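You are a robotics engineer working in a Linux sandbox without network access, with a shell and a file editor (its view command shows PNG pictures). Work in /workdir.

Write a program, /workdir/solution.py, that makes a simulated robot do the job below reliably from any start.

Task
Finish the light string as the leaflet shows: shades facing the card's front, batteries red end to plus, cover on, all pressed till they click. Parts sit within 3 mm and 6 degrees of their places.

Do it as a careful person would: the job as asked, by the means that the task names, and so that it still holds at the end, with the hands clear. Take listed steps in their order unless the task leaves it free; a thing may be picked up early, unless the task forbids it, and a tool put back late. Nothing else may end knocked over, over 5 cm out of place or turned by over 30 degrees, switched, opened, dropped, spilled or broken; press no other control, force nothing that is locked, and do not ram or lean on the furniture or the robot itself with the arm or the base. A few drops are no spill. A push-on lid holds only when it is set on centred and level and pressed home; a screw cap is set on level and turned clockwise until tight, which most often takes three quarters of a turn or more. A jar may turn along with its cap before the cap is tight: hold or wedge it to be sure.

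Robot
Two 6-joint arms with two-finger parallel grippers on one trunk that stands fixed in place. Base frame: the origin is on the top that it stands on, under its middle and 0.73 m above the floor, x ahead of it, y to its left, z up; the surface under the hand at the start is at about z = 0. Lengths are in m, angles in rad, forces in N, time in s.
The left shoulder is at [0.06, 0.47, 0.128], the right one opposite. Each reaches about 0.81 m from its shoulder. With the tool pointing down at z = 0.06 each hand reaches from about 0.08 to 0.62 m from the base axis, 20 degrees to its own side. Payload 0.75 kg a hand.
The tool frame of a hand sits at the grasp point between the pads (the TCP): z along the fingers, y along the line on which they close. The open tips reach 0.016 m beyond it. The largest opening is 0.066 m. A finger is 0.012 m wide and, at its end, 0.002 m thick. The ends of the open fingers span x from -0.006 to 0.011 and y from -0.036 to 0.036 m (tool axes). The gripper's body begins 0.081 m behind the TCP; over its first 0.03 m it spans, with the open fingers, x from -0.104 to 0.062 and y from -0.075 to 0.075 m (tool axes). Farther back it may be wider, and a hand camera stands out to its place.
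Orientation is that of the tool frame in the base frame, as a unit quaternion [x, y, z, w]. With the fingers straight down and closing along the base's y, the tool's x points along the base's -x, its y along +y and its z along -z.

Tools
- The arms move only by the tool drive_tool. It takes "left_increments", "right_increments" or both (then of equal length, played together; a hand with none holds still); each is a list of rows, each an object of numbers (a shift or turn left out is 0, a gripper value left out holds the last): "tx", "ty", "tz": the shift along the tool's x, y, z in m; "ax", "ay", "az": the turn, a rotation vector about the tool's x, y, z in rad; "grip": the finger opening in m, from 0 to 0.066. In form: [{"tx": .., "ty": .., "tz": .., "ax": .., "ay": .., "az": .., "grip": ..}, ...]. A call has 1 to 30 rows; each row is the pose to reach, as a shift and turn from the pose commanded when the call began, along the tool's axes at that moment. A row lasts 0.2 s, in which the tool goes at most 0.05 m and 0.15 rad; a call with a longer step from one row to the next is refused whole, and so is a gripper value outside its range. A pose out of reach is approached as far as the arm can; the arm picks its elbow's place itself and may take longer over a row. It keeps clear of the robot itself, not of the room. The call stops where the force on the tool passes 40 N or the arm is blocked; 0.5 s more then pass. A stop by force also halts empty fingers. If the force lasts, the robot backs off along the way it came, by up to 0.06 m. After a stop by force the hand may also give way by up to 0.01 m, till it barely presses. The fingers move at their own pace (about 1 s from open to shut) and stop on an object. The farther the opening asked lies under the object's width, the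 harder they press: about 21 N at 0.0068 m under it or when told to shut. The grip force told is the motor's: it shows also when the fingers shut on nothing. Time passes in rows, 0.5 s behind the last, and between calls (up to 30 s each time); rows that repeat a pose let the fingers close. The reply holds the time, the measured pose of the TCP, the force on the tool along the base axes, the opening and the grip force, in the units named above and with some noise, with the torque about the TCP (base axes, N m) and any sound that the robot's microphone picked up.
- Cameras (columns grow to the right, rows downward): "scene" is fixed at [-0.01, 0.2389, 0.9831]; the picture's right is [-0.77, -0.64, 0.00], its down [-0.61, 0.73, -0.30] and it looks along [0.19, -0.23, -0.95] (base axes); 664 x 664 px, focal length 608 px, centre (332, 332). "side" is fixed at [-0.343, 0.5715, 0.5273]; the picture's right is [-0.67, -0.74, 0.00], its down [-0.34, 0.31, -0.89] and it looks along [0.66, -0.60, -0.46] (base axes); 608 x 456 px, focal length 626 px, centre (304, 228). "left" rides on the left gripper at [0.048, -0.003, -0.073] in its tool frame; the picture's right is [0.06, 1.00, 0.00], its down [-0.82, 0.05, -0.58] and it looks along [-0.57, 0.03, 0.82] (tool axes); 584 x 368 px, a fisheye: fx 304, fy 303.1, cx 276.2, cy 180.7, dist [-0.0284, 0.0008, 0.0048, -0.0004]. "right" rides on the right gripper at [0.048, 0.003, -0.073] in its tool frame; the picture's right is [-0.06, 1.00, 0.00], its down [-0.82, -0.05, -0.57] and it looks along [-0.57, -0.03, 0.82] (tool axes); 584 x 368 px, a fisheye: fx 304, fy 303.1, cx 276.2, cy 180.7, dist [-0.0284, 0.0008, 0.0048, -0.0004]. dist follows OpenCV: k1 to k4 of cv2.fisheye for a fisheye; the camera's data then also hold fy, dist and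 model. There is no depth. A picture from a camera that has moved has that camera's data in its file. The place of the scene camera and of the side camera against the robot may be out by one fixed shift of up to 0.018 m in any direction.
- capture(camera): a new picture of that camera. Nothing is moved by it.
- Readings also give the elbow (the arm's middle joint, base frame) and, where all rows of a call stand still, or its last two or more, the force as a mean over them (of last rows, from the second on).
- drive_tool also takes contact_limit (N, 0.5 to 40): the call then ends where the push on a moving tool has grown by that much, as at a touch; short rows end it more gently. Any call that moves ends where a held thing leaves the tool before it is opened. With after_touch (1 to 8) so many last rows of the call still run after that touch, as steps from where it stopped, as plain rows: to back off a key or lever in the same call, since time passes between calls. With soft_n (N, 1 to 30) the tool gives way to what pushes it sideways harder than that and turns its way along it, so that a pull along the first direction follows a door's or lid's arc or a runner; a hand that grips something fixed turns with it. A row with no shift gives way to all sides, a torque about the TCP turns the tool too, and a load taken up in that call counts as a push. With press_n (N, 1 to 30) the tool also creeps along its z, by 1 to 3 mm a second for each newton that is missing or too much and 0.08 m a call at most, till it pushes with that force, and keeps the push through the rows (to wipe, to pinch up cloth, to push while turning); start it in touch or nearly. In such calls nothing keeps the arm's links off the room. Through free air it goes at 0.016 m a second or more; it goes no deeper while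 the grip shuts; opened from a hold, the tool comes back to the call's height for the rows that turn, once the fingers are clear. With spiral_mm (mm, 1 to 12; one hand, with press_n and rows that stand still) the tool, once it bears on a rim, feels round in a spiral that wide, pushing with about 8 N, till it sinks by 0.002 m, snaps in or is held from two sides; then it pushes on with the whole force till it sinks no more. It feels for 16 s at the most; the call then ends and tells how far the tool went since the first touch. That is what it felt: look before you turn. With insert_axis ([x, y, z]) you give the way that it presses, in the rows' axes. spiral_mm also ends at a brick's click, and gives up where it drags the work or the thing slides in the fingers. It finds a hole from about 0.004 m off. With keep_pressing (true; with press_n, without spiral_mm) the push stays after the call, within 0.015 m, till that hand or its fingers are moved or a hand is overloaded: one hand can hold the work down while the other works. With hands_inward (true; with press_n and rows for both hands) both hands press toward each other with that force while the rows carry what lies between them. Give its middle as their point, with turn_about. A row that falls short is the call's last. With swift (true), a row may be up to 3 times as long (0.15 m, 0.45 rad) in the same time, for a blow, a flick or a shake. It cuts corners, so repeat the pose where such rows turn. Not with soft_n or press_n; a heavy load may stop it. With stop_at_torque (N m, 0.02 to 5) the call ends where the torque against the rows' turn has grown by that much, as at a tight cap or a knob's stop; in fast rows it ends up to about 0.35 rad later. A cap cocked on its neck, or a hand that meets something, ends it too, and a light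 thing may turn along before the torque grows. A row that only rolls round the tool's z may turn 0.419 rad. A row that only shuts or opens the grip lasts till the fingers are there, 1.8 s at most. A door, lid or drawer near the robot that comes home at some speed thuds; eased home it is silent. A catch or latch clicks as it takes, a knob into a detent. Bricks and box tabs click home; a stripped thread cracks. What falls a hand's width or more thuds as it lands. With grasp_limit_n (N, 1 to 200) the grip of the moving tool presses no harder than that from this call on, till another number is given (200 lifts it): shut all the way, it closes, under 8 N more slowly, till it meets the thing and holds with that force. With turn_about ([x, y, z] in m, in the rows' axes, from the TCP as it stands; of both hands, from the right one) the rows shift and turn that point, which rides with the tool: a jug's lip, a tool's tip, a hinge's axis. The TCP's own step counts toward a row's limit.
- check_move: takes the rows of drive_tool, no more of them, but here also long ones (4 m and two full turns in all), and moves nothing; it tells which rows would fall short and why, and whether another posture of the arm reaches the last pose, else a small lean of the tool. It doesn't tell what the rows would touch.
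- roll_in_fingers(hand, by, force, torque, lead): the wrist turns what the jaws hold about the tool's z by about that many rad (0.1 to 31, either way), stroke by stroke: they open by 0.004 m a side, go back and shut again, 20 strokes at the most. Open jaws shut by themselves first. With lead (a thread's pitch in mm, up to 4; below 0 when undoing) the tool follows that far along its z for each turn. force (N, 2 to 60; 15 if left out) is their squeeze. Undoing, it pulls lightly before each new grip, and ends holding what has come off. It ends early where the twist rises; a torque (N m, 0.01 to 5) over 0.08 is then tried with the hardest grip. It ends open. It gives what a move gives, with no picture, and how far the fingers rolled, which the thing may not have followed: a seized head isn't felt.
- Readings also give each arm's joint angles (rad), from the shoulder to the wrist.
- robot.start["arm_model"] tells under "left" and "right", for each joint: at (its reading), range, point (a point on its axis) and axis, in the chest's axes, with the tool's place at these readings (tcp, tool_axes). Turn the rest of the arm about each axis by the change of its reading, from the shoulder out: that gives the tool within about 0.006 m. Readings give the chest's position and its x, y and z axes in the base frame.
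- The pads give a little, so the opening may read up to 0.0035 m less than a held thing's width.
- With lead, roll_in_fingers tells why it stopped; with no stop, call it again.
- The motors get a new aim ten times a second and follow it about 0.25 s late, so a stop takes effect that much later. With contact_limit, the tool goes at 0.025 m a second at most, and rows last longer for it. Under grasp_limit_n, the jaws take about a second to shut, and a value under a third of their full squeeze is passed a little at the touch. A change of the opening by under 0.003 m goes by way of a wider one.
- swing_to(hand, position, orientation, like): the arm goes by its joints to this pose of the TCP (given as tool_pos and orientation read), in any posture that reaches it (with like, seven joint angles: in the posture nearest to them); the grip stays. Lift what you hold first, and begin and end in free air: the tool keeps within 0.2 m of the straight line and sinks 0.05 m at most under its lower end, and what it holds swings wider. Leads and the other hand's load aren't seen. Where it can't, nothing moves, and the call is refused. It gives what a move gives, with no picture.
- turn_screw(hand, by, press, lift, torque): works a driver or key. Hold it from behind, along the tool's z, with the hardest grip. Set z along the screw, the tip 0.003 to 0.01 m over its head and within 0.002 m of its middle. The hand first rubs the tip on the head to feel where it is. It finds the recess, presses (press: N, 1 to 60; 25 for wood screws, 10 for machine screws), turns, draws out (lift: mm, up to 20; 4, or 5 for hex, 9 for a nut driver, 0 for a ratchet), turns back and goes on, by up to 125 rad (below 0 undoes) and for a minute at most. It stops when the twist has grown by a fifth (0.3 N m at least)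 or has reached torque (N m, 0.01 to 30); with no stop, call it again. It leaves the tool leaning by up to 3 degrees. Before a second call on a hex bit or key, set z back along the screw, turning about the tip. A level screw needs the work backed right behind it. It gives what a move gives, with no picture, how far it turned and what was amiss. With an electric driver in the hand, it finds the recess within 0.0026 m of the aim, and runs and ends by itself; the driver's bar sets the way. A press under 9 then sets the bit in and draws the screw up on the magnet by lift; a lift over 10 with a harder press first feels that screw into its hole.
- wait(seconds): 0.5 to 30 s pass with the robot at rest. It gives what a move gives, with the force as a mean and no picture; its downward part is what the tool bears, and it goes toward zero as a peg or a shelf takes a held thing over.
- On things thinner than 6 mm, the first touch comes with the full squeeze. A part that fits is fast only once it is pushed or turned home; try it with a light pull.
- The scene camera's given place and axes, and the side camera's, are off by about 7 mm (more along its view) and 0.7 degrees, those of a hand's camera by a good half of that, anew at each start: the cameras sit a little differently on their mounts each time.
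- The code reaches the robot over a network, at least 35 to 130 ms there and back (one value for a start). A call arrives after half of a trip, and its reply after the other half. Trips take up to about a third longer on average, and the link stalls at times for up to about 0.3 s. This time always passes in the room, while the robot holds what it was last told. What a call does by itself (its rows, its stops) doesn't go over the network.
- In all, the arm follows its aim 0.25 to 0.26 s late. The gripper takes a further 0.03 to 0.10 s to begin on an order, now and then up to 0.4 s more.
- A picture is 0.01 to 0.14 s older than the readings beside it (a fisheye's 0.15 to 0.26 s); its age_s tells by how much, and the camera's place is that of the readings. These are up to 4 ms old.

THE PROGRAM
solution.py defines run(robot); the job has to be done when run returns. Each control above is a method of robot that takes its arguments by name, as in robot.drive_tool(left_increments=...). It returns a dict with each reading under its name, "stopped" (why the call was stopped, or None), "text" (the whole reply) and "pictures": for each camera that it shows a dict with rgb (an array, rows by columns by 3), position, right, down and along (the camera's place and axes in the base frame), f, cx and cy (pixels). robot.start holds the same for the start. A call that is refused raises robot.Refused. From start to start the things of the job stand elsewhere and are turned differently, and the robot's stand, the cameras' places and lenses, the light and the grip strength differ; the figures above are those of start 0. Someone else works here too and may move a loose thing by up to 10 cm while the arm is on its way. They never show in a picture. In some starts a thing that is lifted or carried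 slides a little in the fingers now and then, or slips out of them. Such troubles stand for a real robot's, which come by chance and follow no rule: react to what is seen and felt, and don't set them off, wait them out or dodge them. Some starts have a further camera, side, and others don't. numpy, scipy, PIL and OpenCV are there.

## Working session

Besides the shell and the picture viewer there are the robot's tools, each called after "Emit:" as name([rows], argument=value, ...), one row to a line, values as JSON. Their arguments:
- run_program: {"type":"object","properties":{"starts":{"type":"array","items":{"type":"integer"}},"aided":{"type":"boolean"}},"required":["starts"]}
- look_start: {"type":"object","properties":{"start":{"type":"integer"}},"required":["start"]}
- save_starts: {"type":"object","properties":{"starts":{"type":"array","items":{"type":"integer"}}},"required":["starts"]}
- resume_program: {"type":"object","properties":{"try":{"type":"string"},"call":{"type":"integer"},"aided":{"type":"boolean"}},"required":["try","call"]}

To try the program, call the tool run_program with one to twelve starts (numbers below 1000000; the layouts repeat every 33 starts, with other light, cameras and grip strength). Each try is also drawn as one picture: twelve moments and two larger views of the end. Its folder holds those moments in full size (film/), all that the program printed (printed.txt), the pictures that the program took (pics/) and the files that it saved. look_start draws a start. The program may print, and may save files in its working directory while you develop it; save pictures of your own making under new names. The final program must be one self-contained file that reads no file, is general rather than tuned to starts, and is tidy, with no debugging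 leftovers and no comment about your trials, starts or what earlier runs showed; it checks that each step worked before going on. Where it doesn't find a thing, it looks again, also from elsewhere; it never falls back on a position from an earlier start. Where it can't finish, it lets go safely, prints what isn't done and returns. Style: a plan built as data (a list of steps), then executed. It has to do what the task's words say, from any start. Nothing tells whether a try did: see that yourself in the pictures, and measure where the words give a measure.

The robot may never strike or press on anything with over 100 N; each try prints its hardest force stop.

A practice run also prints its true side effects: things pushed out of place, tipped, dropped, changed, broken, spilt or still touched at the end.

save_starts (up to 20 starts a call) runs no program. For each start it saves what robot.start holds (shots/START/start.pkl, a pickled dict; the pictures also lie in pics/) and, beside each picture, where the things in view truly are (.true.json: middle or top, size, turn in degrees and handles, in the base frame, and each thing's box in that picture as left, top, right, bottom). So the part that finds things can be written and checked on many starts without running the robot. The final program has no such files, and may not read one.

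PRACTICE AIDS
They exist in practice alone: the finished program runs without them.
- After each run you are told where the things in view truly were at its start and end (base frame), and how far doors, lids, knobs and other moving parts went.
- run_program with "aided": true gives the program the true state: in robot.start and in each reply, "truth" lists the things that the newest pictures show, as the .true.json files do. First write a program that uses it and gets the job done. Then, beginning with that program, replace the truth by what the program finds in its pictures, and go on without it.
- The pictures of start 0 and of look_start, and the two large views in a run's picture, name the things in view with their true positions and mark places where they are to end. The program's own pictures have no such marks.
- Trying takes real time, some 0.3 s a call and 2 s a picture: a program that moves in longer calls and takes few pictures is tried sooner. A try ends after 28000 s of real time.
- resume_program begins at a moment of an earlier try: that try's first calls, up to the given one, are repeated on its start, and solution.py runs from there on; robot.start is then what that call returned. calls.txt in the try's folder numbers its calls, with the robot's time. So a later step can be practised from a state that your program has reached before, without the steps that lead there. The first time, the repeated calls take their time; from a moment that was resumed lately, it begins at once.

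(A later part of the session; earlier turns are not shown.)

Emit:
run_program(starts=[2,3,5,6,7,8,9,10,11,12,13,19])

```text
start 2: the program ran to its end; ended at 738 s after 659 calls; force stops 0; side effects: none; picture: runs/014_start2/film.png
truly, at the start (base frame, m): pumpkin shade middle [0.109, 0.184, 0.02], turned -67.0 degrees; ghost shade middle [0.177, -0.17, 0.022], turned -92.0 degrees; cauldron shade middle [0.144, 0.299, 0.017], turned -124.0 degrees; pumpkin shade middle [0.385, -0.305, 0.02], turned -139.0 degrees; ghost shade middle [0.347, 0.28, 0.022], turned -68.0 degrees; cauldron shade middle [0.409, 0.266, 0.017], turned -99.0 degrees; battery middle [0.287, -0.287, 0.011], turned -90.0 degrees; battery middle [0.326, -0.282, 0.011], turned -90.0 degrees; battery cover middle [0.17, -0.382, 0.011], turned -90.0 degrees; light string card middle [0.275, -0.01, 0.024], turned -90.0 degrees; leaflet middle [0.607, -0.002, 0.133], turned -89.0 degrees; ball of twine middle [0.296, 0.409, 0.036], turned -95.0 degrees
truly, at the end (base frame, m): pumpkin shade middle [0.254, 0.15, 0.036], turned -89.0 degrees; ghost shade middle [0.254, -0.034, 0.038], turned -89.0 degrees; cauldron shade middle [0.254, 0.058, 0.033], turned -125.0 degrees; pumpkin shade middle [0.298, 0.012, 0.036], turned -91.0 degrees; ghost shade middle [0.298, 0.104, 0.038], turned -91.0 degrees; cauldron shade middle [0.298, -0.08, 0.033], turned -101.0 degrees; battery middle [0.291, -0.148, 0.021], turned -90.0 degrees; battery middle [0.261, -0.148, 0.021], turned -90.0 degrees; battery cover middle [0.276, -0.148, 0.034], turned 90.0 degrees; ball of twine middle [0.296, 0.409, 0.036], turned -95.0 degrees
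calls 660 pics 61 cpu 16

start 3: the program ran to its end; ended at 798 s after 647 calls; force stops 0; side effects: none; picture: runs/014_start3/film.png
truly, at the start (base frame, m): pumpkin shade middle [0.112, 0.116, 0.02], turned -97.0 degrees; ghost shade middle [0.177, -0.238, 0.022], turned -6.0 degrees; cauldron shade middle [0.171, 0.228, 0.017], turned -170.0 degrees; pumpkin shade middle [0.209, -0.311, 0.02], turned 18.0 degrees; ghost shade middle [0.305, 0.278, 0.022], turned -62.0 degrees; cauldron shade middle [0.235, 0.251, 0.017], turned -60.0 degrees; battery middle [0.287, -0.287, 0.011], turned -90.0 degrees; battery middle [0.327, -0.287, 0.011], turned -90.0 degrees; battery cover middle [0.197, -0.444, 0.011], turned -177.0 degrees; leaflet middle [0.52, 0.019, 0.133], turned -94.0 degrees; light string card middle [0.275, -0.01, 0.024], turned -90.0 degrees; ball of twine middle [0.204, 0.41, 0.036], turned -80.0 degrees
truly, at the end (base frame, m): pumpkin shade middle [0.253, 0.149, 0.036], turned -90.0 degrees; ghost shade middle [0.253, -0.035, 0.038], turned -89.0 degrees; cauldron shade middle [0.253, 0.057, 0.033], turned -170.0 degrees; pumpkin shade middle [0.297, 0.011, 0.036], turned -90.0 degrees; ghost shade middle [0.297, 0.103, 0.038], turned -90.0 degrees; cauldron shade middle [0.296, -0.081, 0.033], turned -59.0 degrees; battery middle [0.289, -0.149, 0.022], turned -90.0 degrees; battery middle [0.26, -0.149, 0.022], turned -90.0 degrees; battery cover middle [0.274, -0.149, 0.034], turned 90.0 degrees; ball of twine middle [0.204, 0.41, 0.036], turned -80.0 degrees
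calls 648 pics 66 cpu 16

start 5: the program ran to its end; ended at 977 s after 858 calls; force stops 0; side effects: none; picture: runs/014_start5/film.png
truly, at the start (base frame, m): pumpkin shade middle [0.146, 0.177, 0.02], turned -90.0 degrees; ghost shade middle [0.124, -0.207, 0.022], turned -134.0 degrees; cauldron shade middle [0.231, 0.328, 0.017], turned -74.0 degrees; pumpkin shade middle [0.447, -0.287, 0.02], turned -142.0 degrees; ghost shade middle [0.208, 0.245, 0.022], turned -59.0 degrees; cauldron shade middle [0.302, 0.23, 0.017], turned -69.0 degrees; battery middle [0.287, -0.287, 0.011], turned -90.0 degrees; battery middle [0.327, -0.287, 0.011], turned -90.0 degrees; battery cover middle [0.085, -0.317, 0.011], turned -53.0 degrees; leaflet middle [0.503, 0.121, 0.133], turned -94.0 degrees; light string card middle [0.275, -0.01, 0.024], turned -90.0 degrees; ball of twine middle [0.247, 0.445, 0.036], turned -91.0 degrees
truly, at the end (base frame, m): pumpkin shade middle [0.253, 0.15, 0.036], turned -90.0 degrees; ghost shade middle [0.253, -0.034, 0.038], turned -90.0 degrees; cauldron shade middle [0.253, 0.058, 0.033], turned -74.0 degrees; pumpkin shade middle [0.297, 0.012, 0.036], turned -90.0 degrees; ghost shade middle [0.297, 0.104, 0.038], turned -91.0 degrees; cauldron shade middle [0.297, -0.08, 0.033], turned -9.0 degrees; battery middle [0.289, -0.148, 0.022], turned -90.0 degrees; battery middle [0.26, -0.148, 0.021], turned -90.0 degrees; battery cover middle [0.274, -0.148, 0.034], turned 90.0 degrees; ball of twine middle [0.247, 0.445, 0.036], turned -91.0 degrees; leaflet middle [0.503, 0.121, 0.133], turned -94.0 degrees
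[602] fit the front battery: the battery does not go onto its place
calls 859 pics 76 cpu 18

start 6: the program ran to its end; ended at 674 s after 569 calls; force stops 0; side effects: none; picture: runs/014_start6/film.png
truly, at the start (base frame, m): pumpkin shade middle [0.084, 0.264, 0.02], turned -118.0 degrees; ghost shade middle [0.144, -0.247, 0.022], turned -105.0 degrees; cauldron shade middle [0.15, 0.317, 0.017], turned -91.0 degrees; pumpkin shade middle [0.389, -0.387, 0.02], turned -117.0 degrees; ghost shade middle [0.229, 0.338, 0.022], turned -44.0 degrees; cauldron shade middle [0.285, 0.254, 0.017], turned -92.0 degrees; battery middle [0.237, -0.287, 0.011], turned -90.0 degrees; battery middle [0.276, -0.289, 0.011], turned -90.0 degrees; battery cover middle [0.045, -0.289, 0.011], turned -51.0 degrees; light string card middle [0.225, -0.01, 0.024], turned -90.0 degrees; leaflet middle [0.464, 0.069, 0.133], turned -87.0 degrees; ball of twine middle [0.225, 0.42, 0.036], turned -91.0 degrees
truly, at the end (base frame, m): pumpkin shade middle [0.204, 0.15, 0.036], turned -91.0 degrees; ghost shade middle [0.203, -0.034, 0.038], turned -88.0 degrees; cauldron shade middle [0.203, 0.058, 0.033], turned -76.0 degrees; pumpkin shade middle [0.247, 0.012, 0.036], turned -91.0 degrees; ghost shade middle [0.247, 0.104, 0.038], turned -90.0 degrees; cauldron shade middle [0.247, -0.08, 0.033], turned -92.0 degrees; battery middle [0.24, -0.148, 0.021], turned -91.0 degrees; battery middle [0.21, -0.148, 0.021], turned -89.0 degrees; battery cover middle [0.225, -0.148, 0.034], turned -90.0 degrees; ball of twine middle [0.225, 0.42, 0.036], turned -91.0 degrees; leaflet middle [0.464, 0.069, 0.133], turned -87.0 degrees
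calls 570 pics 57 cpu 15

start 7: the program ran to its end; ended at 865 s after 765 calls; force stops 0; side effects: none; picture: runs/014_start7/film.png
truly, at the start (base frame, m): pumpkin shade middle [0.165, 0.131, 0.02], turned -65.0 degrees; ghost shade middle [0.142, -0.257, 0.022], turned -99.0 degrees; cauldron shade middle [0.166, 0.25, 0.017], turned -73.0 degrees; pumpkin shade middle [0.435, -0.432, 0.02], turned -94.0 degrees; ghost shade middle [0.385, 0.312, 0.022], turned 15.0 degrees; cauldron shade middle [0.325, 0.226, 0.017], turned -109.0 degrees; battery middle [0.287, -0.337, 0.011], turned -90.0 degrees; battery middle [0.327, -0.337, 0.011], turned -90.0 degrees; battery cover middle [0.192, -0.399, 0.011], turned -79.0 degrees; light string card middle [0.275, -0.06, 0.024], turned -90.0 degrees; leaflet middle [0.538, -0.161, 0.133], turned -104.0 degrees; ball of twine middle [0.283, 0.385, 0.036], turned -100.0 degrees
truly, at the end (base frame, m): pumpkin shade middle [0.254, 0.101, 0.036], turned -89.0 degrees; ghost shade middle [0.254, -0.083, 0.038], turned -90.0 degrees; cauldron shade middle [0.254, 0.009, 0.033], turned -73.0 degrees; pumpkin shade middle [0.298, -0.037, 0.036], turned -90.0 degrees; ghost shade middle [0.298, 0.055, 0.038], turned -90.0 degrees; cauldron shade middle [0.298, -0.129, 0.033], turned -108.0 degrees; battery middle [0.291, -0.197, 0.021], turned -90.0 degrees; battery middle [0.261, -0.197, 0.022], turned -90.0 degrees; battery cover middle [0.223, -0.208, 0.03], turned 129.0 degrees; ball of twine middle [0.283, 0.385, 0.036], turned -100.0 degrees; leaflet middle [0.538, -0.161, 0.133], turned -104.0 degrees
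[572] fit the cover: the right hand was stopped: stopped in row 23 (right hand): the held thing left the tool; the commanded pose is now the measured one
[635] fit the cover: no loose cover is to be seen
[698] fit the cover: no loose cover is to be seen
[761] fit the cover: no loose cover is to be seen
[765] NOT DONE: fit the cover
calls 766 pics 105 cpu 31

start 8: the program ran to its end; ended at 876 s after 775 calls; force stops 0; side effects: none; picture: runs/014_start8/film.png
truly, at the start (base frame, m): pumpkin shade middle [0.177, 0.235, 0.02], turned -78.0 degrees; ghost shade middle [0.239, -0.321, 0.022], turned -99.0 degrees; cauldron shade middle [0.15, 0.33, 0.017], turned -73.0 degrees; pumpkin shade middle [0.28, -0.392, 0.02], turned -147.0 degrees; ghost shade middle [0.306, 0.329, 0.022], turned -84.0 degrees; cauldron shade middle [0.31, 0.234, 0.017], turned -112.0 degrees; battery middle [0.287, -0.287, 0.011], turned -90.0 degrees; battery middle [0.327, -0.287, 0.011], turned -90.0 degrees; battery cover middle [0.12, -0.322, 0.011], turned -76.0 degrees; leaflet middle [0.476, -0.054, 0.133], turned -96.0 degrees; light string card middle [0.275, -0.01, 0.024], turned -90.0 degrees; ball of twine middle [0.227, 0.41, 0.036], turned -97.0 degrees
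truly, at the end (base frame, m): pumpkin shade middle [0.253, 0.15, 0.036], turned -90.0 degrees; ghost shade middle [0.253, -0.034, 0.038], turned -90.0 degrees; cauldron shade middle [0.253, 0.058, 0.033], turned -87.0 degrees; pumpkin shade middle [0.297, 0.012, 0.036], turned -90.0 degrees; ghost shade middle [0.297, 0.104, 0.038], turned -90.0 degrees; cauldron shade middle [0.297, -0.08, 0.033], turned -82.0 degrees; battery middle [0.29, -0.148, 0.022], turned -90.0 degrees; battery middle [0.259, -0.148, 0.022], turned -90.0 degrees; battery cover middle [0.275, -0.148, 0.034], turned -90.0 degrees; ball of twine middle [0.227, 0.41, 0.036], turned -97.0 degrees
[251] fit a ghost on bulb 2: the ghost does not go onto its place
calls 776 pics 67 cpu 18

start 9: the program ran to its end; ended at 723 s after 628 calls; force stops 3, the hardest at 47 N; side effects: none; picture: runs/014_start9/film.png
truly, at the start (base frame, m): pumpkin shade middle [0.035, 0.214, 0.02], turned -66.0 degrees; ghost shade middle [0.123, -0.214, 0.022], turned -166.0 degrees; cauldron shade middle [0.071, 0.297, 0.017], turned -58.0 degrees; pumpkin shade middle [0.311, -0.341, 0.02], turned -91.0 degrees; ghost shade middle [0.188, 0.366, 0.022], turned -71.0 degrees; cauldron shade middle [0.23, 0.307, 0.017], turned -85.0 degrees; battery middle [0.237, -0.237, 0.011], turned -90.0 degrees; battery middle [0.278, -0.233, 0.011], turned -89.0 degrees; battery cover middle [0.134, -0.328, 0.011], turned 32.0 degrees; light string card middle [0.225, 0.04, 0.024], turned -90.0 degrees; leaflet middle [0.549, 0.083, 0.133], turned -84.0 degrees; ball of twine middle [0.215, 0.473, 0.036], turned -80.0 degrees
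truly, at the end (base frame, m): pumpkin shade middle [0.203, 0.201, 0.036], turned -90.0 degrees; ghost shade middle [0.203, 0.017, 0.038], turned -91.0 degrees; cauldron shade middle [0.203, 0.109, 0.033], turned -56.0 degrees; pumpkin shade middle [0.247, 0.063, 0.036], turned -90.0 degrees; ghost shade middle [0.247, 0.155, 0.038], turned -90.0 degrees; cauldron shade middle [0.247, -0.029, 0.033], turned -84.0 degrees; battery middle [0.24, -0.097, 0.021], turned -90.0 degrees; battery middle [0.21, -0.097, 0.022], turned -91.0 degrees; battery cover middle [0.225, -0.097, 0.034], turned -90.0 degrees; ball of twine middle [0.215, 0.473, 0.036], turned -80.0 degrees
[529] fit the cover: the right hand was stopped: stopped in row 1 (right hand): the force on the tool passed its limit at 47 N (the readings are from after the stop); the commanded pose is now the measured one
[545] fit the cover: the right hand was stopped: stopped in row 3 (right hand): the force on the tool passed its limit at 41 N (the readings are from after the stop); the commanded pose is now the measured one
[562] fit the cover: the right hand was stopped: stopped in row 1 (right hand): the force on the tool passed its limit at 47 N (the readings are from after the stop); the commanded pose is now the measured one
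calls 629 pics 59 cpu 17

start 10: the program ran to its end; ended at 649 s after 540 calls; force stops 0; side effects: none; picture: runs/014_start10/film.png
truly, at the start (base frame, m): pumpkin shade middle [0.105, 0.201, 0.02], turned -35.0 degrees; ghost shade middle [0.217, -0.259, 0.022], turned -27.0 degrees; cauldron shade middle [0.177, 0.223, 0.017], turned -117.0 degrees; pumpkin shade middle [0.233, -0.399, 0.02], turned -102.0 degrees; ghost shade middle [0.325, 0.233, 0.022], turned -48.0 degrees; cauldron shade middle [0.414, 0.19, 0.017], turned -61.0 degrees; battery middle [0.287, -0.287, 0.011], turned -90.0 degrees; battery middle [0.327, -0.287, 0.011], turned -90.0 degrees; battery cover middle [0.133, -0.266, 0.011], turned -60.0 degrees; leaflet middle [0.478, -0.091, 0.133], turned -99.0 degrees; light string card middle [0.275, -0.01, 0.024], turned -90.0 degrees; ball of twine middle [0.234, 0.445, 0.036], turned -99.0 degrees
truly, at the end (base frame, m): pumpkin shade middle [0.253, 0.149, 0.036], turned -89.0 degrees; ghost shade middle [0.253, -0.035, 0.038], turned -90.0 degrees; cauldron shade middle [0.253, 0.057, 0.033], turned -117.0 degrees; pumpkin shade middle [0.297, 0.011, 0.036], turned -89.0 degrees; ghost shade middle [0.297, 0.103, 0.038], turned -90.0 degrees; cauldron shade middle [0.297, -0.081, 0.033], turned -137.0 degrees; battery middle [0.29, -0.149, 0.021], turned -90.0 degrees; battery middle [0.26, -0.149, 0.022], turned -91.0 degrees; battery cover middle [0.275, -0.149, 0.034], turned -90.0 degrees; ball of twine middle [0.234, 0.445, 0.036], turned -99.0 degrees; leaflet middle [0.478, -0.091, 0.133], turned -99.0 degrees
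calls 541 pics 56 cpu 14

start 11: the program ran to its end; ended at 640 s after 569 calls; force stops 0; side effects: none; picture: runs/014_start11/film.png
truly, at the start (base frame, m): pumpkin shade middle [0.145, 0.152, 0.02], turned -63.0 degrees; ghost shade middle [0.214, -0.263, 0.022], turned 37.0 degrees; cauldron shade middle [0.209, 0.356, 0.017], turned 158.0 degrees; pumpkin shade middle [0.462, -0.238, 0.02], turned 154.0 degrees; ghost shade middle [0.381, 0.318, 0.022], turned -83.0 degrees; cauldron shade middle [0.177, 0.251, 0.017], turned -87.0 degrees; battery middle [0.287, -0.287, 0.011], turned -90.0 degrees; battery middle [0.327, -0.287, 0.011], turned -90.0 degrees; battery cover middle [0.121, -0.264, 0.011], turned -109.0 degrees; light string card middle [0.275, -0.01, 0.024], turned -90.0 degrees; leaflet middle [0.499, 0.042, 0.133], turned -75.0 degrees; ball of twine middle [0.236, 0.447, 0.036], turned -92.0 degrees
truly, at the end (base frame, m): pumpkin shade middle [0.253, 0.151, 0.036], turned -94.0 degrees; ghost shade middle [0.253, -0.033, 0.038], turned -90.0 degrees; cauldron shade middle [0.253, 0.059, 0.033], turned 157.0 degrees; pumpkin shade middle [0.297, 0.013, 0.036], turned -90.0 degrees; ghost shade middle [0.297, 0.105, 0.038], turned -89.0 degrees; cauldron shade middle [0.297, -0.079, 0.033], turned -86.0 degrees; battery middle [0.29, -0.147, 0.022], turned -90.0 degrees; battery middle [0.26, -0.147, 0.021], turned -91.0 degrees; battery cover middle [0.275, -0.147, 0.034], turned 90.0 degrees; ball of twine middle [0.236, 0.447, 0.036], turned -92.0 degrees
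calls 570 pics 61 cpu 15

start 12: the program ran to its end; ended at 817 s after 652 calls; force stops 0; side effects: none; picture: runs/014_start12/film.png
truly, at the start (base frame, m): pumpkin shade middle [0.047, 0.198, 0.02], turned -69.0 degrees; ghost shade middle [0.038, -0.175, 0.022], turned 172.0 degrees; cauldron shade middle [0.297, 0.294, 0.017], turned -97.0 degrees; pumpkin shade middle [0.206, -0.352, 0.02], turned -101.0 degrees; ghost shade middle [0.191, 0.412, 0.022], turned 45.0 degrees; cauldron shade middle [0.35, 0.224, 0.017], turned -74.0 degrees; battery middle [0.237, -0.237, 0.011], turned -90.0 degrees; battery middle [0.277, -0.237, 0.011], turned -90.0 degrees; battery cover middle [0.11, -0.336, 0.011], turned -102.0 degrees; ball of twine middle [0.208, 0.502, 0.036], turned -110.0 degrees; leaflet middle [0.508, 0.091, 0.133], turned -90.0 degrees
truly, at the end (base frame, m): pumpkin shade middle [0.203, 0.2, 0.036], turned -90.0 degrees; ghost shade middle [0.203, 0.016, 0.038], turned -90.0 degrees; cauldron shade middle [0.203, 0.108, 0.033], turned -96.0 degrees; pumpkin shade middle [0.247, 0.062, 0.036], turned -90.0 degrees; ghost shade middle [0.247, 0.154, 0.038], turned -91.0 degrees; cauldron shade middle [0.247, -0.03, 0.033], turned -120.0 degrees; battery middle [0.24, -0.098, 0.021], turned -90.0 degrees; battery middle [0.21, -0.098, 0.022], turned -90.0 degrees; battery cover middle [0.225, -0.098, 0.034], turned 90.0 degrees; ball of twine middle [0.208, 0.502, 0.036], turned -110.0 degrees; leaflet middle [0.508, 0.091, 0.133], turned -90.0 degrees
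calls 653 pics 64 cpu 18

start 13: the program ran to its end; ended at 718 s after 635 calls; force stops 0; side effects: none; picture: runs/014_start13/film.png
truly, at the start (base frame, m): pumpkin shade middle [0.126, 0.092, 0.02], turned -89.0 degrees; ghost shade middle [0.218, -0.327, 0.022], turned -140.0 degrees; cauldron shade middle [0.222, 0.233, 0.017], turned -63.0 degrees; pumpkin shade middle [0.289, -0.462, 0.02], turned -113.0 degrees; ghost shade middle [0.332, 0.227, 0.022], turned -36.0 degrees; cauldron shade middle [0.4, 0.184, 0.017], turned -102.0 degrees; battery middle [0.287, -0.337, 0.011], turned -90.0 degrees; battery middle [0.329, -0.342, 0.011], turned -89.0 degrees; battery cover middle [0.118, -0.345, 0.011], turned -176.0 degrees; light string card middle [0.275, -0.06, 0.024], turned -90.0 degrees; leaflet middle [0.531, -0.199, 0.133], turned -91.0 degrees; ball of twine middle [0.23, 0.4, 0.036], turned -84.0 degrees
truly, at the end (base frame, m): pumpkin shade middle [0.253, 0.1, 0.036], turned -90.0 degrees; ghost shade middle [0.253, -0.084, 0.038], turned -89.0 degrees; cauldron shade middle [0.253, 0.008, 0.033], turned -62.0 degrees; pumpkin shade middle [0.297, -0.038, 0.036], turned -89.0 degrees; ghost shade middle [0.297, 0.054, 0.038], turned -91.0 degrees; cauldron shade middle [0.297, -0.13, 0.033], turned -101.0 degrees; battery middle [0.29, -0.198, 0.021], turned -90.0 degrees; battery middle [0.26, -0.198, 0.021], turned -90.0 degrees; battery cover middle [0.275, -0.198, 0.034], turned 90.0 degrees; ball of twine middle [0.23, 0.4, 0.036], turned -84.0 degrees; leaflet middle [0.531, -0.199, 0.133], turned -91.0 degrees
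calls 636 pics 60 cpu 17

start 19: the program ran to its end; ended at 715 s after 620 calls; force stops 0; side effects: none; picture: runs/014_start19/film.png
truly, at the start (base frame, m): pumpkin shade middle [0.084, 0.206, 0.02], turned -105.0 degrees; ghost shade middle [0.102, -0.169, 0.022], turned -90.0 degrees; cauldron shade middle [0.144, 0.356, 0.017], turned -81.0 degrees; pumpkin shade middle [0.346, -0.357, 0.02], turned -127.0 degrees; ghost shade middle [0.224, 0.404, 0.022], turned -67.0 degrees; cauldron shade middle [0.339, 0.275, 0.017], turned -78.0 degrees; battery middle [0.237, -0.237, 0.011], turned -90.0 degrees; battery middle [0.277, -0.237, 0.011], turned -90.0 degrees; battery cover middle [0.094, -0.342, 0.011], turned -27.0 degrees; light string card middle [0.225, 0.04, 0.024], turned -90.0 degrees; leaflet middle [0.49, 0.036, 0.133], turned -86.0 degrees; ball of twine middle [0.232, 0.534, 0.036], turned -88.0 degrees
truly, at the end (base frame, m): pumpkin shade middle [0.203, 0.2, 0.036], turned -89.0 degrees; ghost shade middle [0.203, 0.016, 0.038], turned -90.0 degrees; cauldron shade middle [0.203, 0.108, 0.033], turned -37.0 degrees; pumpkin shade middle [0.247, 0.062, 0.036], turned -90.0 degrees; ghost shade middle [0.247, 0.154, 0.038], turned -89.0 degrees; cauldron shade middle [0.247, -0.03, 0.033], turned -93.0 degrees; battery middle [0.24, -0.098, 0.021], turned -90.0 degrees; battery middle [0.21, -0.098, 0.022], turned -90.0 degrees; battery cover middle [0.225, -0.098, 0.034], turned 90.0 degrees; ball of twine middle [0.232, 0.534, 0.036], turned -88.0 degrees
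[511] fit the cover: the right hand was stopped: stopped in row 1 (right hand): the held thing left the tool; the commanded pose is now the measured one
calls 621 pics 61 cpu 19
```

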